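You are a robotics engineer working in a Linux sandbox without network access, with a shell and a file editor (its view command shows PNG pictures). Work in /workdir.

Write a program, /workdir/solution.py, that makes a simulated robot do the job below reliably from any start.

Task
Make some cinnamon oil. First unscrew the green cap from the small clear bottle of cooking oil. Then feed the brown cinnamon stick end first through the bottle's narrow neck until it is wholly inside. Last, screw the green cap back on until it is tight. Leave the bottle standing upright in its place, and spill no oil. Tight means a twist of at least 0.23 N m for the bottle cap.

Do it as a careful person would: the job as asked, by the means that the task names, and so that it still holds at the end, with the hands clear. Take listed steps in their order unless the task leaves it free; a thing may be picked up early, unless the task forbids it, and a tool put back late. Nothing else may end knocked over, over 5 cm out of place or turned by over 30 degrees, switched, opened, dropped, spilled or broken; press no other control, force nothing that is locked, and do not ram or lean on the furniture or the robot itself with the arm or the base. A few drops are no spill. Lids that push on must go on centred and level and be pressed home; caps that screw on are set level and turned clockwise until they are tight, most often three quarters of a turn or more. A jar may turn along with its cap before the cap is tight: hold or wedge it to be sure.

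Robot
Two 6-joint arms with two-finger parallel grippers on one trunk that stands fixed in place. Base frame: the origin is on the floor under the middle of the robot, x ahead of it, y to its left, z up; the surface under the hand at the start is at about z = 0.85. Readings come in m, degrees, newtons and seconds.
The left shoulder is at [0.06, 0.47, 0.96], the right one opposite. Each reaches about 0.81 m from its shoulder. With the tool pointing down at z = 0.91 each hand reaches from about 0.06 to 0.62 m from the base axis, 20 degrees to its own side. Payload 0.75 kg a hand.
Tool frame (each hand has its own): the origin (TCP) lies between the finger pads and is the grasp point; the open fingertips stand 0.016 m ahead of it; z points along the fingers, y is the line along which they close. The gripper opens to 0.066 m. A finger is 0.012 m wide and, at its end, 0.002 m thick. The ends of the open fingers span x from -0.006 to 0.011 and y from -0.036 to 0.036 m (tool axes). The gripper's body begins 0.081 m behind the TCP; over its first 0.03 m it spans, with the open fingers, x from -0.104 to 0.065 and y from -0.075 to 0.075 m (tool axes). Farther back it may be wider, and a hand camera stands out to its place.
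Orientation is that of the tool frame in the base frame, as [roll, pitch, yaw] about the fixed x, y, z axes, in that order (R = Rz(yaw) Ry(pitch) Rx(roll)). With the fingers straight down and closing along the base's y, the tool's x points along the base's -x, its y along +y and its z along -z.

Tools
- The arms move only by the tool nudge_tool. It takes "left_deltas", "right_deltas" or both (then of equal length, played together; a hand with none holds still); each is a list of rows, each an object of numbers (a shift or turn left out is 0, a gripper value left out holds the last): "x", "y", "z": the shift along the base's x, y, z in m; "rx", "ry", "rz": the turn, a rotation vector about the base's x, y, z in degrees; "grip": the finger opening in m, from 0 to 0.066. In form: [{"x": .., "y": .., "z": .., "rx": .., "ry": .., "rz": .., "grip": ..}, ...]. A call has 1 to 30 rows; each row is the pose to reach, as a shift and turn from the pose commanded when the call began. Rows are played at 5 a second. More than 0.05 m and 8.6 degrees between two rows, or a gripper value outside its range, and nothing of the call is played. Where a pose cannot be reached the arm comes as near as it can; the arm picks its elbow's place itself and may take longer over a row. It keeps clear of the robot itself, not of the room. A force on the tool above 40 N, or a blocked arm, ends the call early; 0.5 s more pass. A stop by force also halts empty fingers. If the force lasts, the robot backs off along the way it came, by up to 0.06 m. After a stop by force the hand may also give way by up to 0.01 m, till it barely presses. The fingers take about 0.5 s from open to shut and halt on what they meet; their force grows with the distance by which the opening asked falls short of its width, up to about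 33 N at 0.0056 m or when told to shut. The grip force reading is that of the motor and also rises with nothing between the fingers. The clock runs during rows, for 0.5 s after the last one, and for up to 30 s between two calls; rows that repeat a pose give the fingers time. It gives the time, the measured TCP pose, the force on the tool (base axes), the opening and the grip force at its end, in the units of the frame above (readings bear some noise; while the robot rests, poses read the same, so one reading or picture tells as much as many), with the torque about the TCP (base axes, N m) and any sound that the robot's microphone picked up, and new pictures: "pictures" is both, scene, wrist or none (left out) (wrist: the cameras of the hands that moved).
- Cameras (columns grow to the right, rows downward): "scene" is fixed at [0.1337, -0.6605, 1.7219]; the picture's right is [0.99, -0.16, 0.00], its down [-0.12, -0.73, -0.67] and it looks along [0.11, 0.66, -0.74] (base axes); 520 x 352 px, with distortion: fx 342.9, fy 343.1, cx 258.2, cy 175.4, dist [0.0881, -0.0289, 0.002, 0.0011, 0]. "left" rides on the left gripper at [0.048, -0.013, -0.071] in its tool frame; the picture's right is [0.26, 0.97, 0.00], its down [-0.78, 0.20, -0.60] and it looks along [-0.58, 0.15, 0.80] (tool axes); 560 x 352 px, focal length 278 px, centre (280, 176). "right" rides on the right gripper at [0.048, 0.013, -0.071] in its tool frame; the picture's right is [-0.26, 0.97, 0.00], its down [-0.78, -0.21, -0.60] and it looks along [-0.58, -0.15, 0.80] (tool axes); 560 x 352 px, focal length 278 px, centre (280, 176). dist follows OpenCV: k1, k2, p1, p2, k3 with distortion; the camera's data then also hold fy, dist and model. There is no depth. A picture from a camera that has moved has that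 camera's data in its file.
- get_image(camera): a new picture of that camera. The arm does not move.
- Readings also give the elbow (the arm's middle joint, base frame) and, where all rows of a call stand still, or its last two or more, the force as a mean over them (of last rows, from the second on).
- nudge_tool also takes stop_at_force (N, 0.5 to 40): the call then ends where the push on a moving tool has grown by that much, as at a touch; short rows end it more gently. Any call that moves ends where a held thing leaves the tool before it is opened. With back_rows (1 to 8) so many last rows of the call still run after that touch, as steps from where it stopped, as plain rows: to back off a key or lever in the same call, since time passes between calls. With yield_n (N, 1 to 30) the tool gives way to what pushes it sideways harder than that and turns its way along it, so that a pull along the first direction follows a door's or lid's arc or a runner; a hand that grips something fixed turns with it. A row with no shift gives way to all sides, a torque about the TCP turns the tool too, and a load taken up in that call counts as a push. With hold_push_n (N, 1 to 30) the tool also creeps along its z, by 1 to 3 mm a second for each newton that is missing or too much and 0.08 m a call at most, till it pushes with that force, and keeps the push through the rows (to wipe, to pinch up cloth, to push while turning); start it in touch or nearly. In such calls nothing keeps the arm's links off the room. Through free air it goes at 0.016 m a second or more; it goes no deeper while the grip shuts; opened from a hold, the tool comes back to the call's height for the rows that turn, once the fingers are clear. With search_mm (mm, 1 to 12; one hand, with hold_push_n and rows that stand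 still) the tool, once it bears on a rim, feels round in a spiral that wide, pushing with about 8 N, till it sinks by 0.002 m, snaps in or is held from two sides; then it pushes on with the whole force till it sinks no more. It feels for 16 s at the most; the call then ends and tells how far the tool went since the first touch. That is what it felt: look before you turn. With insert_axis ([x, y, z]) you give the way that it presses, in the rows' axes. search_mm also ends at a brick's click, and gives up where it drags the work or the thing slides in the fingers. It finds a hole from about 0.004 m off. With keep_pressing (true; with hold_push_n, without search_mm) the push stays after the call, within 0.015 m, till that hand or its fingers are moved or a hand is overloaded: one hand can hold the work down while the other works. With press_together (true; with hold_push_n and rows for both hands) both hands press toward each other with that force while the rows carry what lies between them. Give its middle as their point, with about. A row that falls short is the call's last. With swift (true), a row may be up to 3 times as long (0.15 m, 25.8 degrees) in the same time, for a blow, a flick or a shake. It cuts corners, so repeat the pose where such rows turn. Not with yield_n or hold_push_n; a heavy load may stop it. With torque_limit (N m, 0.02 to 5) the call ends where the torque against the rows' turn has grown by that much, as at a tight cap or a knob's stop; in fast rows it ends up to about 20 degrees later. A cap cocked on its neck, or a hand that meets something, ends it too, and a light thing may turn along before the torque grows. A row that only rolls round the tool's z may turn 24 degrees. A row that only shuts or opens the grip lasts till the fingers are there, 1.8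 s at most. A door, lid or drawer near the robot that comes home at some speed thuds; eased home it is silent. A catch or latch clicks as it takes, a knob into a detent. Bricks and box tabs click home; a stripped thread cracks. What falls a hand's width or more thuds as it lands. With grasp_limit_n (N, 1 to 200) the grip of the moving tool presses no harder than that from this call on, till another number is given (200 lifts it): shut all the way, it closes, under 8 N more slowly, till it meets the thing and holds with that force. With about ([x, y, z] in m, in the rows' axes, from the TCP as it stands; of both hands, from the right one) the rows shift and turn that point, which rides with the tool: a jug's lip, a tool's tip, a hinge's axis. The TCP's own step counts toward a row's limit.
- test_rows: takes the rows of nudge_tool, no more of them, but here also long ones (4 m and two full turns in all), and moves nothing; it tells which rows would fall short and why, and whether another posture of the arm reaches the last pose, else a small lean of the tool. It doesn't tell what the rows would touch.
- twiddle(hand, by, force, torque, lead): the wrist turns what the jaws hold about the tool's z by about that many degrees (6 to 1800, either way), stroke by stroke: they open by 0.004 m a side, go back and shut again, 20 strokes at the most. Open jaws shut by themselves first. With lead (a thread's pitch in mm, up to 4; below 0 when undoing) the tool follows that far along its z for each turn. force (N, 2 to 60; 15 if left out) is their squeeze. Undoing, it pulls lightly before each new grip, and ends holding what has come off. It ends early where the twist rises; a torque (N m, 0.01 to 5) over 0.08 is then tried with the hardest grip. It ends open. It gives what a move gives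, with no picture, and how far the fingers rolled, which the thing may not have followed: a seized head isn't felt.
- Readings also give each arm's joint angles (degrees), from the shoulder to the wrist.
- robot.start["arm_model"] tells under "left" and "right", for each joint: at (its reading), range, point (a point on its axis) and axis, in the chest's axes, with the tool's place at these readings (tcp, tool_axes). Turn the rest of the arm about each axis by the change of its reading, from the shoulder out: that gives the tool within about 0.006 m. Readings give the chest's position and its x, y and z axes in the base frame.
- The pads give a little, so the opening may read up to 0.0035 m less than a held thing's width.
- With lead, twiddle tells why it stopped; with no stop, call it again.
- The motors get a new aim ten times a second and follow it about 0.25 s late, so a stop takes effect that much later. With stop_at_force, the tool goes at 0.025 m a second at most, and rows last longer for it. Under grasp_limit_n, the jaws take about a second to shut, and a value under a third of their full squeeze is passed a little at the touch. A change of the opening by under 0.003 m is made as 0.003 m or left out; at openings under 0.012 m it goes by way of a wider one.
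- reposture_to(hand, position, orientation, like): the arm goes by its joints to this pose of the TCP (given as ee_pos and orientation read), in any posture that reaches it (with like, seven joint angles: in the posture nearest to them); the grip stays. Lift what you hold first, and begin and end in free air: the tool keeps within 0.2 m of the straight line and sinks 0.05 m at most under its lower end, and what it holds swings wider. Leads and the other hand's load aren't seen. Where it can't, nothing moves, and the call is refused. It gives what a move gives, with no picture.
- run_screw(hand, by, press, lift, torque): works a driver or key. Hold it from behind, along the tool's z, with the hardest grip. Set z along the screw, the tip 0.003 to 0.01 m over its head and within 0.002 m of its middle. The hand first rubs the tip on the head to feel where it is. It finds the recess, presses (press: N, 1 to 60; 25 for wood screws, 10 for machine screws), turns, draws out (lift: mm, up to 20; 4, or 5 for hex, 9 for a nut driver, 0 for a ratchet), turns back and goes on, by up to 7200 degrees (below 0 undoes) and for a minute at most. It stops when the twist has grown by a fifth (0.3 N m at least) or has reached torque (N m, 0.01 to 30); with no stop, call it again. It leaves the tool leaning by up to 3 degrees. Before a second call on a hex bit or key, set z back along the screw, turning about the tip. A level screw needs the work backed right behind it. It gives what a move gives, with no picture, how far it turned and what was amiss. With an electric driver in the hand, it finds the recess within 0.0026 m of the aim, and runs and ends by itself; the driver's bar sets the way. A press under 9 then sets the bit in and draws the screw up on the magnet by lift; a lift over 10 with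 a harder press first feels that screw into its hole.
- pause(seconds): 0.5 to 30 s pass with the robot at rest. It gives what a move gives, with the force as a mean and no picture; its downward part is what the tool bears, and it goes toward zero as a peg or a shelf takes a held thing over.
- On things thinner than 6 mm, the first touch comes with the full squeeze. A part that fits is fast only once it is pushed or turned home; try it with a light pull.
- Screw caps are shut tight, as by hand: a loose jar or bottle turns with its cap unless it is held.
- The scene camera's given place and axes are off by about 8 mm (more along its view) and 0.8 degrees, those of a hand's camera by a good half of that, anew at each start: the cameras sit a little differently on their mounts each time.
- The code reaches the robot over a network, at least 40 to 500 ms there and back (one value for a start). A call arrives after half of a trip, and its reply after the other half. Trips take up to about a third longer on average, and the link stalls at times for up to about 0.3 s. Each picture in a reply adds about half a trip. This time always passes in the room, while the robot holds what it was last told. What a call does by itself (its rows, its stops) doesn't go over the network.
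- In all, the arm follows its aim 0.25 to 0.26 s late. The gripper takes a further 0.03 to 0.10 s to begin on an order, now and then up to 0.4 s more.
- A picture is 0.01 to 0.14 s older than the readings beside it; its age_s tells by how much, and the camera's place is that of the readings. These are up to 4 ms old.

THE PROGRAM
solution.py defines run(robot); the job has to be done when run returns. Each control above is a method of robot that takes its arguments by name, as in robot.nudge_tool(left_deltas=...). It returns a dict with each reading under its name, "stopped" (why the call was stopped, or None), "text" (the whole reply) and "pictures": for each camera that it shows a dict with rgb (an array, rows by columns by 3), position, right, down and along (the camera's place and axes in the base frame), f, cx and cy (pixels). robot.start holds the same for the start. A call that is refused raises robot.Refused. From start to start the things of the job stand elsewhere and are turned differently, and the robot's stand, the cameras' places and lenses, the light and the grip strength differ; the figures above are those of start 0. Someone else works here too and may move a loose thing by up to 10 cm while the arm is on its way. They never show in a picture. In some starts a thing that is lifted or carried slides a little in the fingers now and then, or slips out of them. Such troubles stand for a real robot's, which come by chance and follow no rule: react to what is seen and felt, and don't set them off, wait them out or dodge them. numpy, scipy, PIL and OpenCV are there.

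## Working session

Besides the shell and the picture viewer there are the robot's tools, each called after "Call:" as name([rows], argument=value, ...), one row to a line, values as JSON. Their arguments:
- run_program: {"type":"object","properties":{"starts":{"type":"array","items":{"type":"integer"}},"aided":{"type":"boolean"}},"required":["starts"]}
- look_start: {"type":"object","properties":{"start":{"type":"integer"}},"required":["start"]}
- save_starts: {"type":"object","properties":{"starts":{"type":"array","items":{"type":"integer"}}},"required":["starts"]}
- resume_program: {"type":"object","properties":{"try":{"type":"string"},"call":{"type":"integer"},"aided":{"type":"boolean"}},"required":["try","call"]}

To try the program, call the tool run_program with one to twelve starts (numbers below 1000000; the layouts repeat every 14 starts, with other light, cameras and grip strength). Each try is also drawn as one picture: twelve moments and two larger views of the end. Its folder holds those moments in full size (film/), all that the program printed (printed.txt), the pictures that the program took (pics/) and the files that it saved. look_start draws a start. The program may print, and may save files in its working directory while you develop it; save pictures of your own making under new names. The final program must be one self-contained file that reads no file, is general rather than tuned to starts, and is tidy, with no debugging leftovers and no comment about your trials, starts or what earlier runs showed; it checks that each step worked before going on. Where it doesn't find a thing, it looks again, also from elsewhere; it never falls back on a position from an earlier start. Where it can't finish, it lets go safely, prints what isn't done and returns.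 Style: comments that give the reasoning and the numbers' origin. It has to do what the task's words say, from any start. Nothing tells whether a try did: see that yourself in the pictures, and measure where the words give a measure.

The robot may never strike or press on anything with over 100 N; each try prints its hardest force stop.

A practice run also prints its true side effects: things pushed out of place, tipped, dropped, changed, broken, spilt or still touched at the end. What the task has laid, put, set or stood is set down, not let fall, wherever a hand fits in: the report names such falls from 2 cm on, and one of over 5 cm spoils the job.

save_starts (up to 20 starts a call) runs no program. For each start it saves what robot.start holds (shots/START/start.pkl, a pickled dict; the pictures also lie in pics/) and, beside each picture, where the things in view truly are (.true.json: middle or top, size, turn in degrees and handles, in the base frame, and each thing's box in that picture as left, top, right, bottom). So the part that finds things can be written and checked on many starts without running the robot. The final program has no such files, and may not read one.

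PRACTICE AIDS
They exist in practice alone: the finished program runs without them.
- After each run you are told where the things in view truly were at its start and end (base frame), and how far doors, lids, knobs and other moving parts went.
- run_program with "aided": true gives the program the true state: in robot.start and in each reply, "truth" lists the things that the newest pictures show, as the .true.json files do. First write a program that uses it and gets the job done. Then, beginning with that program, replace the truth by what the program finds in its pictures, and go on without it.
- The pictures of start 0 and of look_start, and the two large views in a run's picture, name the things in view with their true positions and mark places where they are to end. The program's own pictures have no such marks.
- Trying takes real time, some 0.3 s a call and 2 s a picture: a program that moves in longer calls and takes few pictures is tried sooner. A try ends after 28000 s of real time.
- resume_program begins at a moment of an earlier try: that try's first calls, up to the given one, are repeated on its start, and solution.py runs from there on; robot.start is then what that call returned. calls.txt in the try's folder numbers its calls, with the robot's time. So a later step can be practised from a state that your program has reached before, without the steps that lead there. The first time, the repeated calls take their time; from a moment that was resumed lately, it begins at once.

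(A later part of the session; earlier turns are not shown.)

```bash
cd /workdir; mkdir -p dev; cat > dev/mont.py <<'E'
import sys,pickle,numpy as np,cv2
def mont(ims,cols,path,scale=1):
    h=max(i.shape[0] for i in ims);w=max(i.shape[1] for i in ims)
    rows=(len(ims)+cols-1)//cols
    M=np.zeros((rows*h,cols*w,3),np.uint8)
    for k,i in enumerate(ims):
        M[k//cols*h:k//cols*h+i.shape[0],k%cols*w:k%cols*w+i.shape[1]]=i
    if scale!=1: M=cv2.resize(M,None,fx=scale,fy=scale,interpolation=cv2.INTER_CUBIC if scale>1 else cv2.INTER_AREA)
    cv2.imwrite(path,M[:,:,::-1])
E
python3 -c "
import sys; sys.path.insert(0,'dev')
from mont import *
ims=[]
for s in range(12):
    d=pickle.load(open(f'shots/{s}/start.pkl','rb'))
    im=d['pictures']['scene']['rgb'].copy()
    cv2.putText(im,str(s),(5,20),0,0.7,(255,255,0),2)
    ims.append(im)
mont(ims,3,'dev/m.png')
for s in range(20):
    d=pickle.load(open(f'shots/{s}/start.pkl','rb'))
    p=d['pictures']
    print(s,p['scene']['position'],p['scene']['f'],p['scene']['rgb'].shape,p['left']['f'],p['right']['f'],p['left']['rgb'].shape,d['left_ee_pos'],d['right_ee_pos'],d['chest position'], 'dist' in p['left'])
"
```

```text
0 [ 0.1337 -0.6605  1.7219] 342.9 (352, 520, 3) 277.7 277.7 (352, 560, 3) [0.3007, 0.4704, 1.1579] [0.3007, -0.4695, 1.1584] [0.0001, -0.0, 0.9599] False
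1 [ 1.325  -0.1999  1.9293] 462.5 (352, 520, 3) 277.7 277.7 (352, 560, 3) [0.3006, 0.4702, 1.1586] [0.3004, -0.4704, 1.159] [-0.0, -0.0001, 0.96] False
2 [ 0.456  -0.5379  1.846 ] 406.5 (352, 520, 3) 277.7 277.7 (352, 560, 3) [0.3008, 0.4702, 1.1585] [0.3004, -0.47, 1.1579] [0.0001, 0.0002, 0.9599] False
3 [0.8572 0.1135 1.8153] 370.4 (352, 520, 3) 277.7 277.7 (352, 560, 3) [0.3006, 0.4697, 1.1581] [0.3006, -0.4707, 1.1584] [-0.0, -0.0001, 0.9601] False
4 [ 0.5866 -0.7689  1.5418] 390.4 (352, 520, 3) 277.7 277.7 (352, 560, 3) [0.2948, 0.1979, 1.2151] [0.3009, -0.4701, 1.1586] [0.0001, -0.0001, 0.96] False
5 [ 0.8709 -0.2422  1.8258] 396.6 (352, 520, 3) 277.7 277.7 (352, 560, 3) [0.3002, 0.4704, 1.1584] [0.3007, -0.4695, 1.1581] [-0.0, 0.0, 0.9599] False
6 [0.8754 0.4762 1.571 ] 427.6 (352, 520, 3) 277.7 277.7 (352, 560, 3) [0.3003, 0.47, 1.1583] [0.3003, -0.4703, 1.1583] [0.0002, -0.0001, 0.9601] False
7 [0.8983 0.544  1.6409] 462.5 (352, 520, 3) 277.7 277.7 (352, 560, 3) [0.3006, 0.4698, 1.1581] [0.293, -0.1994, 1.2151] [-0.0001, -0.0, 0.9599] False
8 [0.0072 0.59   1.7577] 425.4 (352, 520, 3) 277.7 277.7 (352, 560, 3) [0.3003, 0.4697, 1.1581] [0.3004, -0.4695, 1.1581] [0.0001, 0.0001, 0.96] False
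9 [-8.0000e-04  6.0050e-01  1.7417e+00] 402.2 (352, 520, 3) 277.7 277.7 (352, 560, 3) [0.3, 0.4705, 1.1579] [0.3005, -0.4704, 1.1585] [0.0, 0.0001, 0.96] False
10 [-0.2516  0.6814  1.5722] 462.5 (352, 520, 3) 277.7 277.7 (352, 560, 3) [0.3001, 0.4699, 1.1579] [0.3002, -0.4707, 1.158] [-0.0001, 0.0, 0.96] False
11 [ 1.0523 -0.7497  1.8326] 462.5 (352, 520, 3) 277.7 277.7 (352, 560, 3) [0.3002, 0.4702, 1.158] [0.3002, -0.4696, 1.1585] [-0.0001, -0.0, 0.96] False
12 [0.7962 0.6097 1.5917] 462.5 (352, 520, 3) 277.7 277.7 (352, 560, 3) [0.3005, 0.4698, 1.1577] [0.3008, -0.4702, 1.158] [-0.0001, 0.0, 0.9601] False
13 [ 0.9795 -0.4329  1.5709] 427.7 (352, 520, 3) 277.7 277.7 (352, 560, 3) [0.3004, 0.4698, 1.1581] [0.3005, -0.4703, 1.1584] [0.0, 0.0001, 0.96] False
14 [0.1188 0.6993 1.6681] 378.6 (352, 520, 3) 277.7 277.7 (352, 560, 3) [0.3007, 0.4702, 1.158] [0.3006, -0.4697, 1.1584] [-0.0001, -0.0, 0.96] False
15 [ 0.877  -0.315   1.8124] 430.0 (352, 520, 3) 277.7 277.7 (352, 560, 3) [0.3003, 0.4701, 1.1582] [0.3004, -0.4706, 1.1588] [-0.0001, 0.0, 0.9601] False
16 [ 0.5278 -0.7869  1.5526] 431.6 (352, 520, 3) 277.7 277.7 (352, 560, 3) [0.3004, 0.4703, 1.1584] [0.3004, -0.4701, 1.158] [0.0, 0.0001, 0.9598] False
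17 [0.7955 0.474  1.7039] 462.5 (352, 520, 3) 277.7 277.7 (352, 560, 3) [0.3004, 0.4697, 1.158] [0.3006, -0.4708, 1.1583] [0.0001, 0.0002, 0.9599] False
18 [1.0302 0.2285 1.6011] 385.5 (352, 520, 3) 277.7 277.7 (352, 560, 3) [0.3004, 0.4701, 1.1581] [0.3008, -0.47, 1.1584] [0.0, -0.0002, 0.9601] False
19 [ 0.8922 -0.8729  1.8531] 462.5 (352, 520, 3) 277.7 277.7 (352, 560, 3) [0.3005, 0.4704, 1.1586] [0.3007, -0.4697, 1.158] [-0.0001, -0.0002, 0.9599] False
```

View /workdir/dev/m.png

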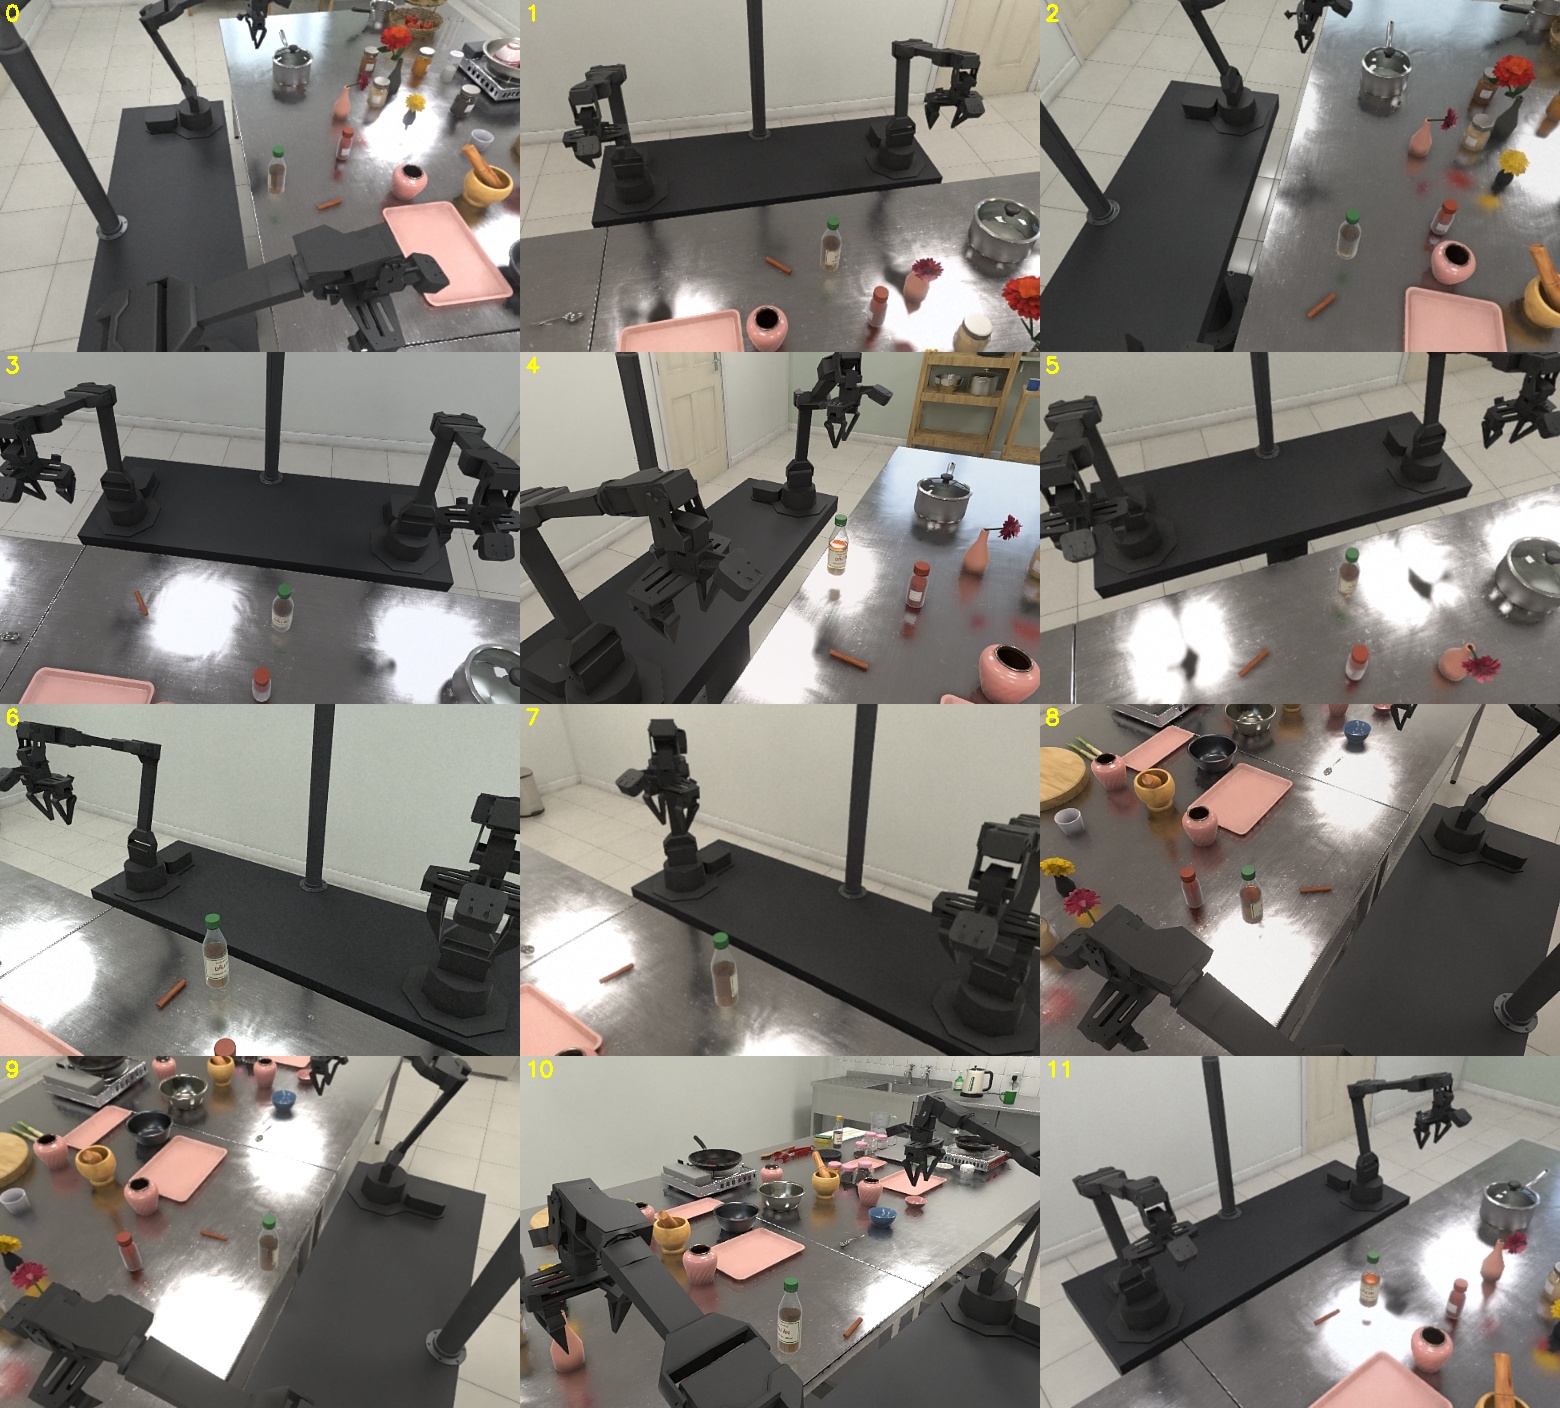

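```bash
cd /workdir; cat > dev/lib0.py <<'E'
import math, pickle, time
import numpy as np, cv2
from scipy.spatial.transform import Rotation as Rot
from scipy.optimize import least_squares

def unit(v):
    v=np.asarray(v,float); return v/np.linalg.norm(v)
def rotv(v): return Rot.from_rotvec(np.asarray(v,float)).as_matrix()
def rotlog(R): return Rot.from_matrix(R).as_rotvec()
def rpy(o): return Rot.from_euler('xyz',o,degrees=True).as_matrix()
def torpy(R): return Rot.from_matrix(R).as_euler('xyz',degrees=True)
def tool(head,pitch,roll=0.):
    h,p=np.radians([head,pitch])
    z=np.array([np.cos(p)*np.cos(h),np.cos(p)*np.sin(h),-np.sin(p)]); y=np.array([-np.sin(h),np.cos(h),0])
    return np.c_[np.cross(y,z),y,z]@rotv([0,0,np.radians(roll)])
class Kin:
    def __init__(s,start,hand):
        m=start['arm_model'][hand]; s.idx=[0,1,3,4,5,6]
        c=np.array(start['chest position'])
        s.at=np.array(m['at'])[s.idx]; s.rng=np.array(m['range'])[s.idx]
        s.pt=np.array(m['point'])[s.idx]+c; s.ax=np.array([unit(m['axis'][i]) for i in s.idx])
        s.tcp=np.array(m['tcp'])+c; s.R=Rot.from_matrix(np.array(m['tool_axes']).T).as_matrix()
        s.shoulder=s.pt[1]
    def fk(s,q,full=False):
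        R=np.eye(3);t=np.zeros(3);P=[];A=[]
        Rs=Rot.from_rotvec(s.ax*np.radians(np.asarray(q)-s.at)[:,None]).as_matrix()
        for i in range(6):
            P.append(R@s.pt[i]+t);A.append(R@s.ax[i])
            t=t+R@(s.pt[i]-Rs[i]@s.pt[i]); R=R@Rs[i]
        p=R@s.tcp+t
        return (p,R@s.R,np.array(P),np.array(A)) if full else (p,R@s.R)
    def ik(s,p,R,q0,it=40):
        q=np.array(q0,float)
        for _ in range(it):
            pp,RR,P,A=s.fk(q,True)
            e=np.r_[p-pp,0.2*rotlog(R@RR.T)]
            if np.linalg.norm(e)<2e-5: break
            J=np.r_[np.cross(A,pp-P).T,0.2*A.T]
            d=np.degrees(np.linalg.solve(J.T@J+1e-5*np.eye(6),J.T@e))
            d*=min(1,25/np.abs(d).max())
            q=np.clip(q+d,s.rng[:,0],s.rng[:,1])
        return q,np.linalg.norm(e)
E
python3 -c "
import sys,json; sys.path.insert(0,'dev')
from lib0 import *
np.set_printoptions(precision=1,suppress=True,linewidth=150)
for s in range(14):
    d=pickle.load(open(f'shots/{s}/start.pkl','rb'))
    T=json.load(open(f'shots/{s}/pics/000_scene.true.json'))['things']
    b=[t for t in T if t['name']=='cooking oil bottle'][0]['centre']; st=[t for t in T if 'cinn' in t['name']][0]
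    out=[]
    for h in ['left','right']:
        k=Kin(d,h); v=np.array(b)-k.shoulder
        q,e=k.ik(np.array([b[0],b[1],1.05]),tool(np.degrees(np.arctan2(v[1],v[0])),90),k.at)
        out.append('%s d=%.3f top err %.3f'%(h,np.hypot(*v[:2]),e))
    v=np.array(st['centre'])-k.shoulder
    print(s,b[:2],out,'stick d=%.3f'%np.hypot(*v[:2]),'rel yaw %.0f'%((st['yaw']-np.degrees(np.arctan2(v[1],v[0]))+90)%180-90))
for s in [0,4,7]:
    d=pickle.load(open(f'shots/{s}/start.pkl','rb')); print(d['left_joint angles'],d['left_orientation'],d['right_joint angles'],d['right_orientation'])
"
```

```text
0 [0.305, 0.061] ['left d=0.477 top err 0.000', 'right d=0.585 top err 0.052'] stick d=0.595 rel yaw -34
1 [0.497, 0.099] ['left d=0.573 top err 0.038', 'right d=0.718 top err 0.168'] stick d=0.595 rel yaw -0
2 [0.498, -0.001] ['left d=0.643 top err 0.101', 'right d=0.642 top err 0.099'] stick d=0.500 rel yaw 11
3 [0.397, 0.108] ['left d=0.495 top err 0.000', 'right d=0.669 top err 0.111'] stick d=0.381 rel yaw 12
4 [0.336, 0.114] ['left d=0.450 top err 0.000', 'right d=0.646 top err 0.107'] stick d=0.500 rel yaw -38
5 [0.412, 0.045] ['left d=0.552 top err 0.018', 'right d=0.624 top err 0.080'] stick d=0.517 rel yaw 89
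6 [0.309, 0.001] ['left d=0.531 top err 0.000', 'right d=0.533 top err 0.001'] stick d=0.531 rel yaw -51
7 [0.37, -0.008] ['left d=0.570 top err 0.039', 'right d=0.556 top err 0.023'] stick d=0.446 rel yaw -36
8 [0.423, 0.092] ['left d=0.524 top err 0.000', 'right d=0.669 top err 0.121'] stick d=0.485 rel yaw -20
9 [0.268, -0.03] ['left d=0.542 top err 0.020', 'right d=0.487 top err 0.000'] stick d=0.574 rel yaw -41
10 [0.324, 0.022] ['left d=0.520 top err 0.000', 'right d=0.558 top err 0.029'] stick d=0.383 rel yaw 40
11 [0.462, 0.034] ['left d=0.593 top err 0.056', 'right d=0.645 top err 0.102'] stick d=0.522 rel yaw 38
12 [0.524, 0.078] ['left d=0.607 top err 0.068', 'right d=0.718 top err 0.169'] stick d=0.378 rel yaw 15
13 [0.444, 0.06] ['left d=0.562 top err 0.028', 'right d=0.654 top err 0.109'] stick d=0.473 rel yaw -10
[-0.1, -19.2, 0.0, 90.8, 0.1, 108.8, -0.2] [-179.9, -0.4, -180.0] [0.0, -19.2, 0.0, 90.7, 0.2, 108.9, 0.1] [179.9, -0.3, 179.9]
[49.2, 10.9, 0.0, 44.2, 0.0, 125.5, 49.2] [179.5, -0.3, -180.0] [0.0, -19.2, 0.0, 90.7, -0.1, 108.9, -0.2] [-179.9, -0.3, -179.9]
[0.1, -19.2, 0.0, 90.8, -0.1, 108.9, 0.1] [179.9, -0.4, -179.9] [49.2, 10.3, 0.0, 45.1, 0.1, 125.2, 49.2] [-179.6, -0.4, -179.9]
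```

```bash
cd /workdir; cat > dev/lib1.py <<'E'

LOG=[]
def save(): pickle.dump(LOG,open('log.pkl','wb'))
class Bot:
    def __init__(s,robot):
        s.r=robot; s.last=robot.start; s.cmd={}
        for h in ('left','right'): s.cmd[h]=s.pose(h)
        s.kin={h:Kin(robot.start,h) for h in ('left','right')} if 'arm_model' in robot.start else None
        LOG.append(('start',{},dict(robot.start)))
    def call(s,name,tag='',**kw):
        r=getattr(s.r,name)(**kw)
        if 'left_ee_pos' in r: s.last=r
        LOG.append((tag or name,kw,dict(r)))
        if r.get('stopped'): print('STOP',name,r['stopped'])
        return r
    def pose(s,h): return np.array(s.last[h+'_ee_pos']),rpy(s.last[h+'_orientation'])
    def q(s,h): return np.array(s.last[h+'_joint angles'])[[0,1,3,4,5,6]]
    def rows(s,h,dp,dr,n,grip=None,hold=0):
        out=[]
        for i in list(range(1,n+1))+[n]*hold:
            f=i/n; row=dict(zip(('x','y','z','rx','ry','rz'),map(float,np.r_[dp*f,np.degrees(dr)*f])))
            if grip is not None: row['grip']=grip
            out.append(row)
        return out
    def shift(s,h,dp=(0,0,0),dr=(0,0,0),step=0.03,ang=7,grip=None,hold=0,tag='',**kw):
        dp=np.array(dp,float);dr=np.array(dr,float)
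        n=max(1,int(np.ceil(max(np.linalg.norm(dp)/step,np.degrees(np.linalg.norm(dr))/ang))))
        k=int(np.ceil(n/(30-hold)))
        for j in range(k):
            r=s.call('nudge_tool',tag=tag,**{h+'_deltas':s.rows(h,dp/k,dr/k,int(np.ceil(n/k)),grip,hold)},**kw)
        s.cmd[h]=(s.cmd[h][0]+dp,rotv(dr)@s.cmd[h][1])
        return r
    def err(s,h,p,R):
        pp,RR=s.pose(h); return np.array(p)-pp,rotlog(R@RR.T)
    def go(s,h,p,R,fix=1,**kw):
        for i in range(fix+1):
            dp,dr=s.err(h,p,R); r=s.shift(h,dp,dr,**kw)
            dp,dr=s.err(h,p,R); print('  go',h,i,'err mm',(dp*1e3).round(1),'deg',np.degrees(dr).round(1),'F',r[h+'_force'],'q',s.q(h),'t',r['t'])
        return r
    def pic(s,cam,tag=''):
        return s.call('get_image',tag=tag or 'pic',camera=cam)['pictures'][cam]
def truth(r,name):
    T=r['truth']; T=T['things'] if isinstance(T,dict) else T
    return [t for t in T if t['name']==name]
def heading(k,p): return float(np.degrees(np.arctan2(p[1]-k.shoulder[1],p[0]-k.shoulder[0])))
E
cat > dev/e1.py <<'E'
def run(robot):
    B=Bot(robot)
    b=np.array(truth(robot.start,'cooking oil bottle')[0]['centre'])
    try:
        for g in (0.066,0.054,0.032,0.013,0.0,0.066):
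            r=B.shift('right',grip=g,hold=3,pictures='wrist',tag='grip%d'%(g*1000)); print(g,r['right_gripper_width'],r['right_gripper_force'])
        print(r['text'])
        hd=heading(B.kin['right'],b)
        for pitch,dist,z in ((30,0.17,0.95),(15,0.12,0.95),(15,0.06,0.95),(0,0.06,0.95)):
            R=tool(hd,pitch); p=np.array([b[0],b[1],z])-dist*R[:,2]
            B.go('right',p,R,fix=2); r=B.call('get_image',tag='side',camera='right')
        print(r['text'], r.keys())
        hd=heading(B.kin['left'],b)
        for roll,dz,back in ((0,0.08,0.0),(0,0.04,0),(60,0.04,0),(120,0.04,0),(-60,0.04,0),(-120,0.04,0)):
            R=tool(hd,90,roll); p=np.array([b[0],b[1],1.023+dz])
            B.go('left',p,R,fix=2); B.pic('left','top')
        B.pic('scene')
    finally: save()
E
cat dev/lib0.py dev/lib1.py dev/e1.py > solution.py
```

```text
(no output)
```

Call:
run_program(starts=[0], aided=true)

```text
start 0: the program ran to its end; ended at 55 s after 47 calls; force stops 0; side effects: none; picture: runs/002_start0/film.png
truly, at the start (base frame, m): cooking oil bottle middle [0.305, 0.061, 0.939], turned -155.0 degrees; cinnamon stick middle [0.459, -0.028, 0.856], turned 14.0 degrees; saucepan lid middle [0.5, 0.717, 0.965], turned 90.0 degrees; teaspoon middle [0.54, -0.54, 0.857], turned 90.0 degrees; dahlia middle [0.66, 0.388, 0.952], turned -1.0 degrees; bottle cap middle [0.305, 0.061, 1.023], turned -155.0 degrees; bud vase middle [0.633, 0.4, 0.917], turned 0.0 degrees; saucepan middle [0.5, 0.8, 0.899], turned 90.0 degrees; bottle cap middle [0.569, 0.18, 0.961], turned 0.0 degrees
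truly, at the end (base frame, m): cooking oil bottle middle [0.305, 0.061, 0.939], turned -155.0 degrees; cinnamon stick middle [0.459, -0.028, 0.856], turned 14.0 degrees; bottle cap middle [0.305, 0.061, 1.023], turned -155.0 degrees; bottle cap middle [0.569, 0.18, 0.961], turned 0.0 degrees; chilli sauce bottle middle [0.569, 0.18, 0.908], turned 0.0 degrees; ceramic pot middle [0.703, -0.015, 0.902], turned 80.0 degrees
'taken', 'truth', 'pictures'])
  go left 0 err mm [-0.4  0.7  4.5] deg [ 0.   0.1 -0.5] F [-10.7, 18.5, -12.3] q [ 5.910e+01  2.860e+01  4.130e+01 -1.000e-01  1.101e+02  4.000e-01] t 31.2
  go left 1 err mm [0.3 1.4 0.5] deg [-0.1 -0.2  0.3] F [-12.6, 20.4, -13.9] q [ 5.920e+01  2.950e+01  3.880e+01  1.000e-01  1.119e+02 -3.000e-01] t 32.1
  go left 2 err mm [-0.1  2.   4.6] deg [-0.4 -0.3  0.4] F [4.8, -7.4, 3.9] q [ 5.920e+01  2.950e+01  3.980e+01  1.000e-01  1.112e+02 -3.000e-01] t 33.2
  go left 0 err mm [-0.4 -0.3  7.4] deg [-1.1 -0.7  0.2] F [12.9, -21.1, 8.4] q [ 59.   26.2  53.8   0.  101.4  -0.3] t 34.7
  go left 1 err mm [-0.9 -1.3  1.8] deg [-0.2 -0.   0. ] F [8.6, -15.1, 3.3] q [ 5.90e+01  2.54e+01  5.39e+01 -1.00e-01  1.01e+02 -2.00e-01] t 35.6
  go left 2 err mm [-1.4 -0.4 -1. ] deg [ 0.1  0.2 -0.3] F [-1.7, 2.8, -7.5] q [ 5.890e+01  2.540e+01  5.340e+01 -1.000e-01  1.011e+02  1.000e-01] t 36.6
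  go left 0 err mm [  3.4  -0.6 -10.7] deg [ 1.2 -2.  -0.4] F [-8.9, 12.6, -9.4] q [ 58.5  25.4  51.6   2.3 103.1 -59.8] t 39.7
  go left 1 err mm [-1.  -1.  -2.9] deg [ 0.2 -0.1  0.1] F [5.4, -7.8, 7.0] q [ 5.880e+01  2.530e+01  5.310e+01  1.000e-01  1.015e+02 -6.040e+01] t 40.6
  go left 2 err mm [ 0.2  0.2 -0.3] deg [0.1 0.  0.3] F [5.0, -7.4, 6.8] q [ 59.1  25.3  53.6   0.  101.  -60.4] t 41.5
  go left 0 err mm [ 1.3 -0.4 -0.7] deg [ 0.1 -0.8 -0.4] F [-9.9, 14.1, -8.4] q [  58.9   25.4   53.5    0.7  101.4 -119.7] t 44.4
  go left 1 err mm [ 0.3 -0.8 -1. ] deg [ 0.  -0.5  0. ] F [-6.8, 10.7, -2.9] q [  58.9   25.4   53.4    0.4  101.4 -120.2] t 45.3
  go left 2 err mm [-1.4 -0.1 -0.5] deg [-0.1  0.3  0.2] F [-2.6, 5.6, 0.1] q [  59.1   25.5   53.4   -0.4  101.1 -120.4] t 46.3
  go left 0 err mm [0.4 2.1 0.4] deg [  -0.2   -0.7 -125. ] F [-3.5, 5.3, -0.8] q [  59.    25.5   53.5    0.6  100.8 -175. ] t 49.1
  go left 1 err mm [0.4 2.1 0.5] deg [  -0.2   -0.7 -124.7] F [-0.8, 2.1, -0.8] q [  59.    25.6   53.5    0.6  100.8 -175.3] t 50.1
  go left 2 err mm [1.3 2.5 0.6] deg [  -0.2   -0.7 -124.6] F [-1.2, 2.9, -0.6] q [  59.1   25.6   53.5    0.6  100.8 -175.3] t 51.0
  go left 0 err mm [2.1 3.  0.9] deg [  0.1  -0.6 -64.5] F [-0.4, 2.4, 0.3] q [  59.3   25.6   53.5    0.6  100.8 -175.3] t 52.3
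  go left 1 err mm [2.2 3.1 1. ] deg [  0.1  -0.5 -64.5] F [0.4, 2.3, 0.9] q [  59.3   25.6   53.5    0.5  100.8 -175.3] t 53.2
  go left 2 err mm [3.3 3.8 0.8] deg [  0.   -0.5 -64.2] F [-1.9, 3.9, -0.5] q [  59.4   25.6   53.5    0.5  100.8 -175.4] t 54.2
```

```bash
cd /workdir; ls runs/002_start0 runs/002_start0/*/ | head -60; head -c 4500 runs/002_start0/printed.txt
```

```text
runs/002_start0:
calls.txt
film
film.png
log.pkl
pics
printed.txt
solution.py

runs/002_start0/film/:
00_0s.png
01_5s.png
02_11s.png
03_17s.png
04_22s.png
05_27s.png
06_33s.png
07_40s.png
08_45s.png
09_51s.png
10_55s.png
11_55s.png

runs/002_start0/pics/:
000_left.json
000_left.png
000_right.json
000_right.png
000_scene.json
000_scene.png
001_right.json
001_right.png
002_right.json
002_right.png
003_right.json
003_right.png
005_right.json
005_right.png
006_right.json
006_right.png
007_right.json
007_right.png
013_right.json
013_right.png
017_right.json
017_right.png
022_right.json
022_right.png
027_right.json
027_right.png
032_left.json
032_left.png
036_left.json
036_left.png
041_left.json
041_left.png
046_left.json
046_left.png
051_left.json
051_left.png
0.066 0.066 0.0
0.054 0.0541 0.1
0.032 0.032 0.1
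0.013 0.0129 0.0
0.0 0.0 26.0
0.066 0.066 0.1
t: 10.9
left_ee_pos: [0.3005, 0.4706, 1.1579]
left_orientation: [-179.9, -0.4, -179.9]
left_force: [-0.1, -0.4, -0.6]
left_mean force: [-0.36, -0.62, -0.62]
left_ft_torque: [0.06, -0.15, 0.01]
left_gripper_width: 0.066
left_gripper_force: 0.1
left_joint angles: [-0.2, -19.2, 0.0, 90.8, 0.1, 108.9, -0.2]
left_elbow: [0.018, 0.47, 1.2629]
right_ee_pos: [0.3009, -0.4692, 1.1584]
right_orientation: [179.9, -0.3, 180.0]
right_force: [-1.2, -1.0, -1.9]
right_mean force: [-0.35, -1.0, -0.81]
right_ft_torque: [0.03, -0.33, 0.02]
right_gripper_width: 0.066
right_gripper_force: 0.1
right_joint angles: [0.1, -19.2, 0.0, 90.7, 0.1, 108.8, 0.1]
right_elbow: [0.0179, -0.4699, 1.2629]
right joints allow a turn about the tool's z of: [170.0, -170.0]
chest position: [0.0001, -0.0, 0.9599]
chest axes: [[1.0, 0.0, 0.0], [0.0, 1.0, 0.0], [0.0, 0.0, 1.0]]
  go right 0 err mm [ 0.5  2.1 -1.6] deg [-0.1  0.2  0.3] F [-0.7, 0.8, 6.0] q [ 65.4 -12.8 128.4  -6.2   4.3   6.3] t 14.6
  go right 1 err mm [1.  0.7 2.9] deg [ 0.2  0.1 -0.1] F [-2.5, -5.2, 2.3] q [ 65.4 -12.1 128.5  -2.8   3.9   2.6] t 15.6
  go right 2 err mm [ 1.9 -0.7  2.9] deg [ 0.2 -0.1 -0.1] F [-4.2, -9.6, -4.0] q [ 65.5 -12.1 128.4   0.3   3.9  -0.3] t 16.5
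  go right 0 err mm [-2.3 -0.7 -5.6] deg [-0.1 -0.2  0.2] F [0.4, 3.0, 6.2] q [ 64.9   2.4 134.4  -0.3 -31.6   0.4] t 18.2
  go right 1 err mm [-2.1 -0.4 -0. ] deg [-0.4  0.4  0.2] F [1.6, 1.5, 6.3] q [ 65.1   3.5 134.9   0.2 -33.9  -0.4] t 19.1
  go right 2 err mm [ 0.5 -0.6  3. ] deg [ 0.1 -0.2  0.1] F [2.4, 2.6, 1.2] q [ 65.4   3.6 135.    0.4 -33.4  -0.2] t 20.1
  go right 0 err mm [3.4 4.8 0.6] deg [ 0.4 -0.4 -0.2] F [-6.9, -9.7, 1.6] q [ 65.2  12.9 124.4  -0.7 -31.8   0.7] t 21.6
  go right 1 err mm [ 0.7 -1.1  2.3] deg [ 0.3 -0.3 -0.3] F [-5.4, -9.7, 4.9] q [ 65.2  14.1 123.1  -0.9 -31.8   0.7] t 22.5
  go right 2 err mm [-0.8 -1.6  1. ] deg [-0.1 -0.1 -0. ] F [-1.0, -1.4, 3.7] q [ 65.2  14.3 122.9  -0.2 -32.2   0.2] t 23.6
  go right 0 err mm [-1.7 -2.8 -5.8] deg [-0.5  0.4  0. ] F [1.7, 3.3, 6.7] q [ 65.2  23.5 125.6   0.  -59.8  -0.2] t 25.4
  go right 1 err mm [-0.6 -0.4  0.3] deg [-0.2  0.2  0. ] F [1.7, 3.5, 6.4] q [ 65.2  24.2 126.1   0.  -60.5  -0.2] t 26.4
  go right 2 err mm [ 0.1 -0.1  1.8] deg [-0.   0.2  0. ] F [2.7, 2.5, 1.1] q [ 65.2  24.2 126.3   0.  -60.5  -0.2] t 27.3
taken dict_keys(['stopped', 'text', 'taken', 'truth', 'pictures'])
  go left 0 err mm [-0.4  0.7  4.5] deg [ 0.   0.1 -0.5] F [-10.7, 18.5, -12.3] q [ 5.910e+01  2.860e+01  4.130e+01 -1.000e-01  1.101e+02  4.000e-01] t 31.2
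  go left 1 err mm [0.3 1.4 0.5] deg [-0.1 -0.2  0.3] F [-12.6, 20.4, -13.9] q [ 5.920e+01  2.950e+01  3.880e+01  1.000e-01  1.119e+02 -3.000e-01] t 32.1
  go left 2 err mm [-0.1  2.   4.6] deg [-0.4 -0.3  0.4] F [4.8, -7.4, 3.9] q [ 5.920e+01  2.950e+01  3.980e+01  1.000e-01  1.112e+02 -3.000e-01] t 33.2
  go left 0 err mm [-0.4 -0.3  7.4] deg [-1.1 -0.7  0.2] F [12.9, -21.1, 8.4] q [ 59.   26.2  53.8   0.  101.4  -0.3] t 34.7
  go left 1 err mm [-0.9 -1.3  1.8] deg [-0.2 -0.   0. ] F [8.6, -15.1, 3.3] q [ 5.90e+01  2.54e+01  5.39e+01 -1.00e-01  1.01e+02 -2.00e-01] t 35.6
  go left 2 err mm [-1.4 -0.4 -1. ] deg [ 0.1  0.2 -0.3] F [-1.7, 2.8, -7.5] q [ 5.890e+01  2.540e+01  5.340e+01 -1.000e-01  1.011e+02  1.000e-01] t 36.6
  go left 0 err mm [  3.4  -0.6 -10.7] deg [ 1.2 -2.  -0.4] F [-8.9, 12.6, -9.4] q [ 58.5  25.4  51.6   2.3 103.1 -59.8] t 39.7
  go left 1 err mm [-1.  -1.  -2.9] deg [ 0.2 -0.1  0.1] F [5.4, -7.8, 7.0] q [ 5.880e+01  2.530e+01  5.310e+01  1.000e-01  1.015e+02 -6.040e+01] t 40.6
  go left 2 err mm [ 0.2  0.2 -0.3] deg [0.1 0.  0.3] F [5.0, -7.4, 6.8] q [ 59.1  25.3  53.6   0.  101.  -60.4] t 41.5
  go left 0 err mm [ 1.3 -0.4 -0.7] deg [ 0.1 -0.8 -0.4] F [-9.9, 14.1, -8.4] q [  58.9   25.4   53.5    0.7  101.4 -119.7] t 44.4
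  go left 1 err mm [ 0.3 -0.8 -1. ] deg [ 0.  -0.5  0. ] F [-6.8, 10.7, -2.9] q [  58.9   25.4   53.4    0.4  101.4 -120.2] t 45.3
  go left 2 err mm [-1.4 -0.1 -0.5] deg [-0.1  0.3  0.2] F [-2.6, 5.6, 0.1] q [  59.1   25.5   53.4   -0.4  101.1 -120.4] t 46.3
  go left 0 err mm [0.4 2.1 0.4] deg [  -0.2   -0.7 -125. ] F [-3.5, 5.3, -0.8] q [  59.    25.5   53.5    0.6  100.8 -175. ] t 49.1
  go left 1 err mm [0.4 2.1 0.5] deg [  -0.2   -0.7 -124.7] F [-0.8, 2.1, -0.8] q [  59.    25.6   53.5    0.6  100.8 -175.3] t 50.1
  go left 2 err mm [1.3 2.5 0.6] deg [  -0.2   -0.7 -124.6] 
```

```bash
cd /workdir; cat > dev/show.py <<'E'
import sys,pickle,glob; sys.path.insert(0,'/workdir/dev')
from mont import *
def pics(run):
    L=pickle.load(open(glob.glob(f'/workdir/runs/{run}*/log.pkl')[0],'rb'))
    out=[]
    for i,(tag,kw,r) in enumerate(L):
        for c,p in (r.get('pictures') or {}).items(): out.append((i,tag,c,p))
    return L,out
if __name__=='__main__':
    L,P=pics(sys.argv[1])
    if len(sys.argv)==2: print([(k,t,c) for k,(i,t,c,p) in enumerate(P)]); sys.exit()
    sel=eval(sys.argv[2]); ims=[]
    for k in sel:
        i,t,c,p=P[k]; im=p['rgb'].copy(); cv2.putText(im,f'{k} {t} {c}',(5,14),0,0.45,(255,255,0),1); ims.append(im)
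    mont(ims,int(sys.argv[3]) if len(sys.argv)>3 else 3,'/workdir/dev/m.png',float(sys.argv[4]) if len(sys.argv)>4 else 1)
E
python3 dev/show.py 002; python3 dev/show.py 002 "[4,5,6,9,10,11,13,14,15,16]" 3
```

```text
[(0, 'start', 'scene'), (1, 'start', 'right'), (2, 'start', 'left'), (3, 'grip66', 'right'), (4, 'grip54', 'right'), (5, 'grip32', 'right'), (6, 'grip13', 'right'), (7, 'grip0', 'right'), (8, 'grip66', 'right'), (9, 'side', 'right'), (10, 'side', 'right'), (11, 'side', 'right'), (12, 'side', 'right'), (13, 'top', 'left'), (14, 'top', 'left'), (15, 'top', 'left'), (16, 'top', 'left'), (17, 'top', 'left'), (18, 'top', 'left'), (19, 'pic', 'scene')]
```

View /workdir/dev/m.png

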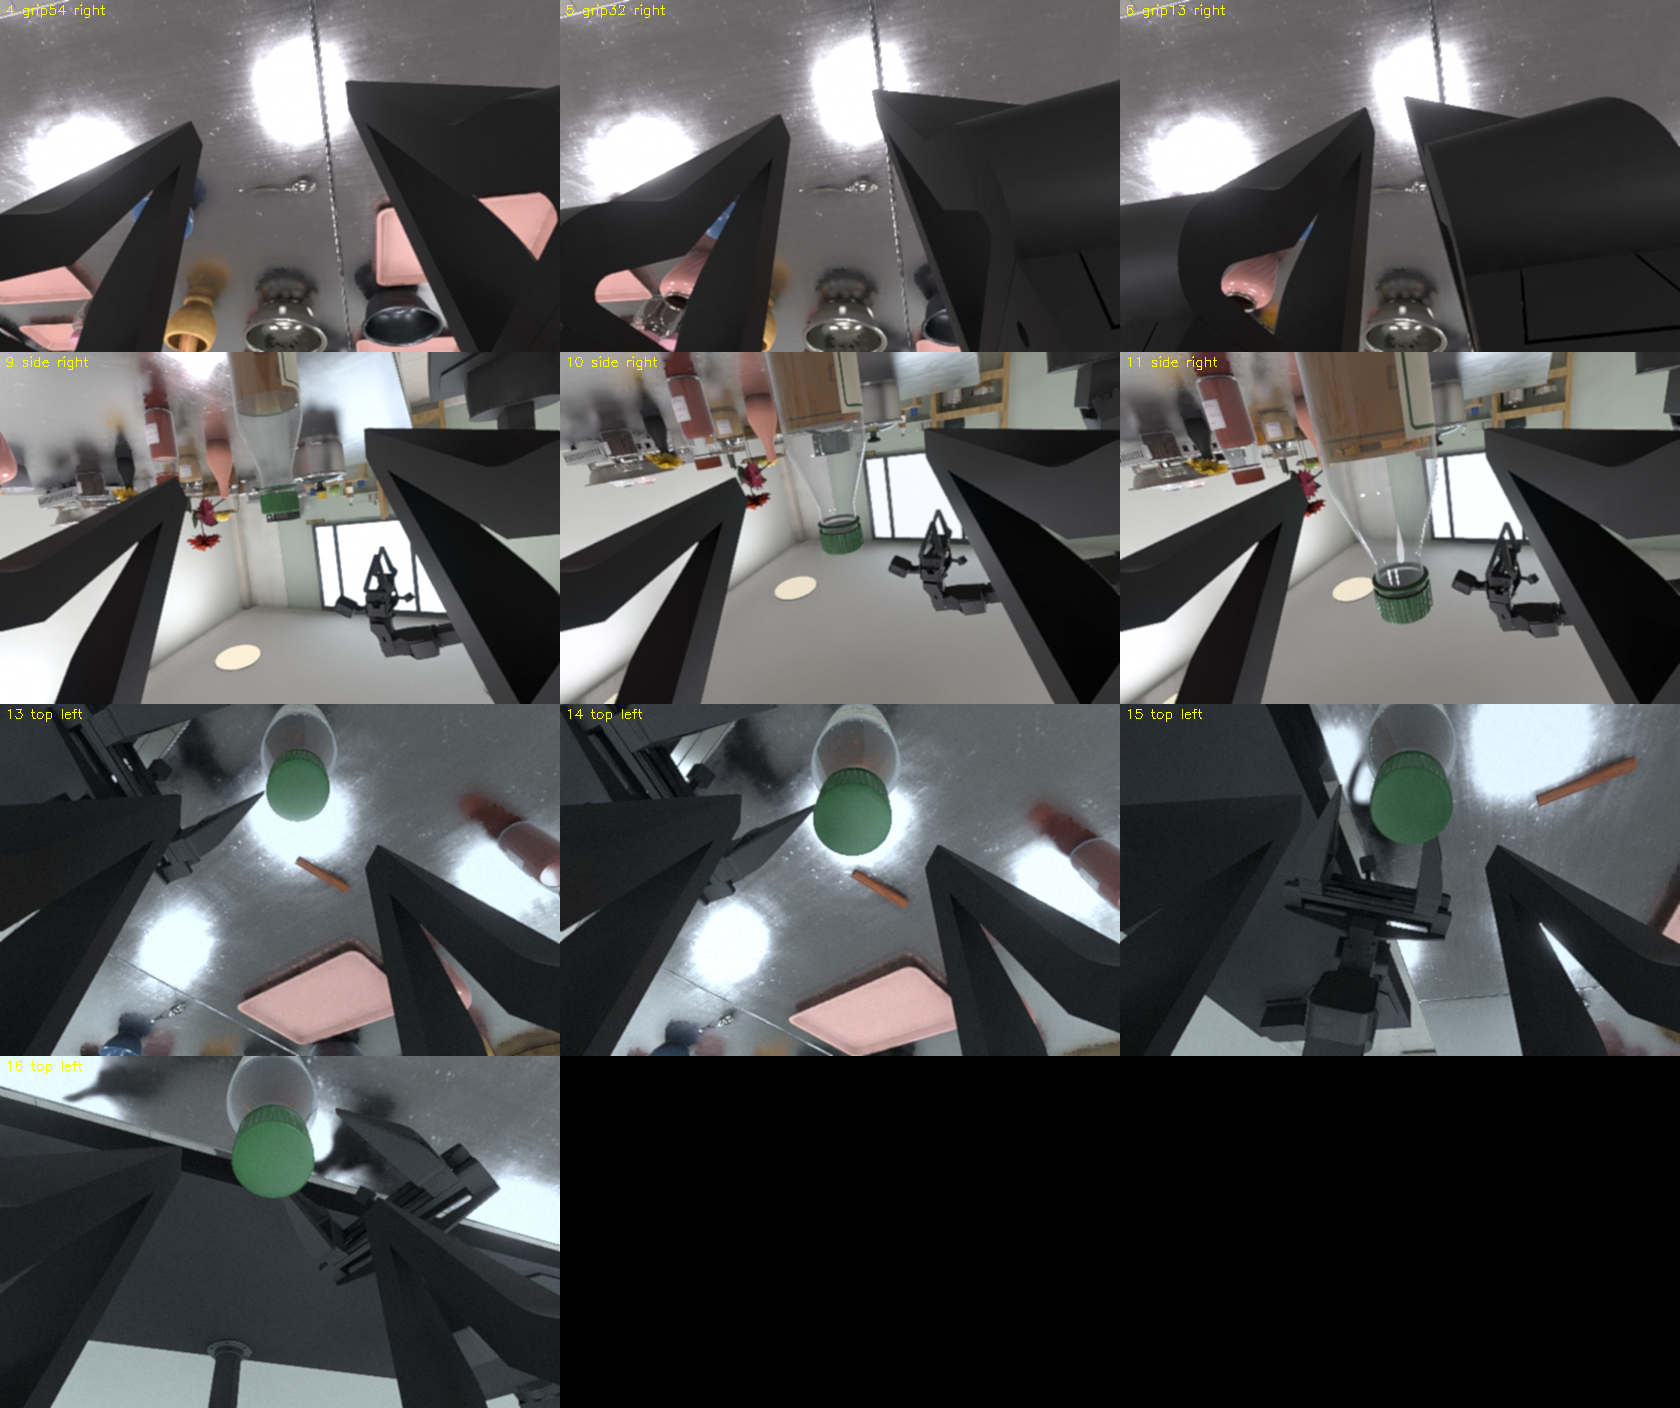

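```bash
cd /workdir; cat > dev/ov.py <<'E'
import sys; sys.path.insert(0,'/workdir/dev')
from show import *
from lib0 import *
def proj(p,X):
    d=np.atleast_2d(X)-p['position']; z=d@p['along']
    return np.c_[p['cx']+p['f']*(d@p['right'])/z,p['cy']+p['f']*(d@p['down'])/z]
def poly(im,uv,col,s=1,closed=True):
    cv2.polylines(im,[np.round(((uv+0.5)*s-0.5)*16).astype(np.int32)],closed,col,1,cv2.LINE_AA,4)
def circ(c,r,z,n=48):
    a=np.linspace(0,2*np.pi,n,endpoint=False); return np.c_[c[0]+r*np.cos(a),c[1]+r*np.sin(a),np.full(n,z)]
E
python3 -c "
import sys; sys.path.insert(0,'dev')
from ov import *
np.set_printoptions(precision=4,suppress=True,linewidth=150)
L,P=pics('002'); ims=[]
for k in [9,10,11,12,13,14,15,16,17]:
    i,t,c,p=P[k]; im=p['rgb'].copy()
    j=i
    while c+'_ee_pos' not in L[j][2]: j-=1
    r=L[j][2]; pos=np.array(r[c+'_ee_pos']);R=rpy(r[c+'_orientation'])
    print(k,R.T@(p['position']-pos),R.T@p['right'],R.T@p['along'], [t['box'] for t in L[i][2]['truth'] if t['name']=='bottle cap' and 'box' in t] if isinstance(L[i][2]['truth'],list) else L[i][2]['truth'])
    for rr,z in((.016,1.031),(.016,1.015),(.027,.85),(.027,.95)): poly(im,proj(p,circ((.305,.061),rr,z)),(255,0,0))
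    for y in(-.033,.033): poly(im,proj(p,pos+np.array([[-.006,y,.016],[.006,y,.016]])@R.T),(255,255,0))
    poly(im,proj(p,np.array([.459,-.028,.856])+np.outer([-.0425,.0425],[np.cos(.244),np.sin(.244),0])),(255,0,0))
    ims.append(im)
mont(ims,3,'dev/m.png')
"
```

```text
9 [ 0.0492  0.0129 -0.0708] [-0.2569  0.9665 -0.0018] [-0.5762 -0.1518  0.803 ] []
10 [ 0.0493  0.0135 -0.0706] [-0.2568  0.9665 -0.0033] [-0.5764 -0.1504  0.8032] []
11 [ 0.049   0.0131 -0.0707] [-0.2555  0.9669 -0.0011] [-0.5787 -0.152   0.8013] []
12 [ 0.049   0.0126 -0.0712] [-0.2567  0.9664 -0.0005] [-0.5759 -0.1526  0.8031] []
13 [ 0.0483 -0.0122 -0.0706] [ 0.2574  0.9663 -0.0002] [-0.5771  0.1539  0.802 ] []
14 [ 0.0482 -0.0124 -0.0713] [0.2568 0.9665 0.0009] [-0.5767  0.1524  0.8026] []
15 [ 0.0486 -0.0123 -0.0707] [0.2558 0.9667 0.0012] [-0.5779  0.1519  0.8019] []
16 [ 0.0488 -0.0132 -0.0707] [0.2557 0.9668 0.0001] [-0.5767  0.1526  0.8026] []
17 [ 0.0478 -0.0134 -0.0709] [ 0.2562  0.9666 -0.0001] [-0.5767  0.1529  0.8024] []
```

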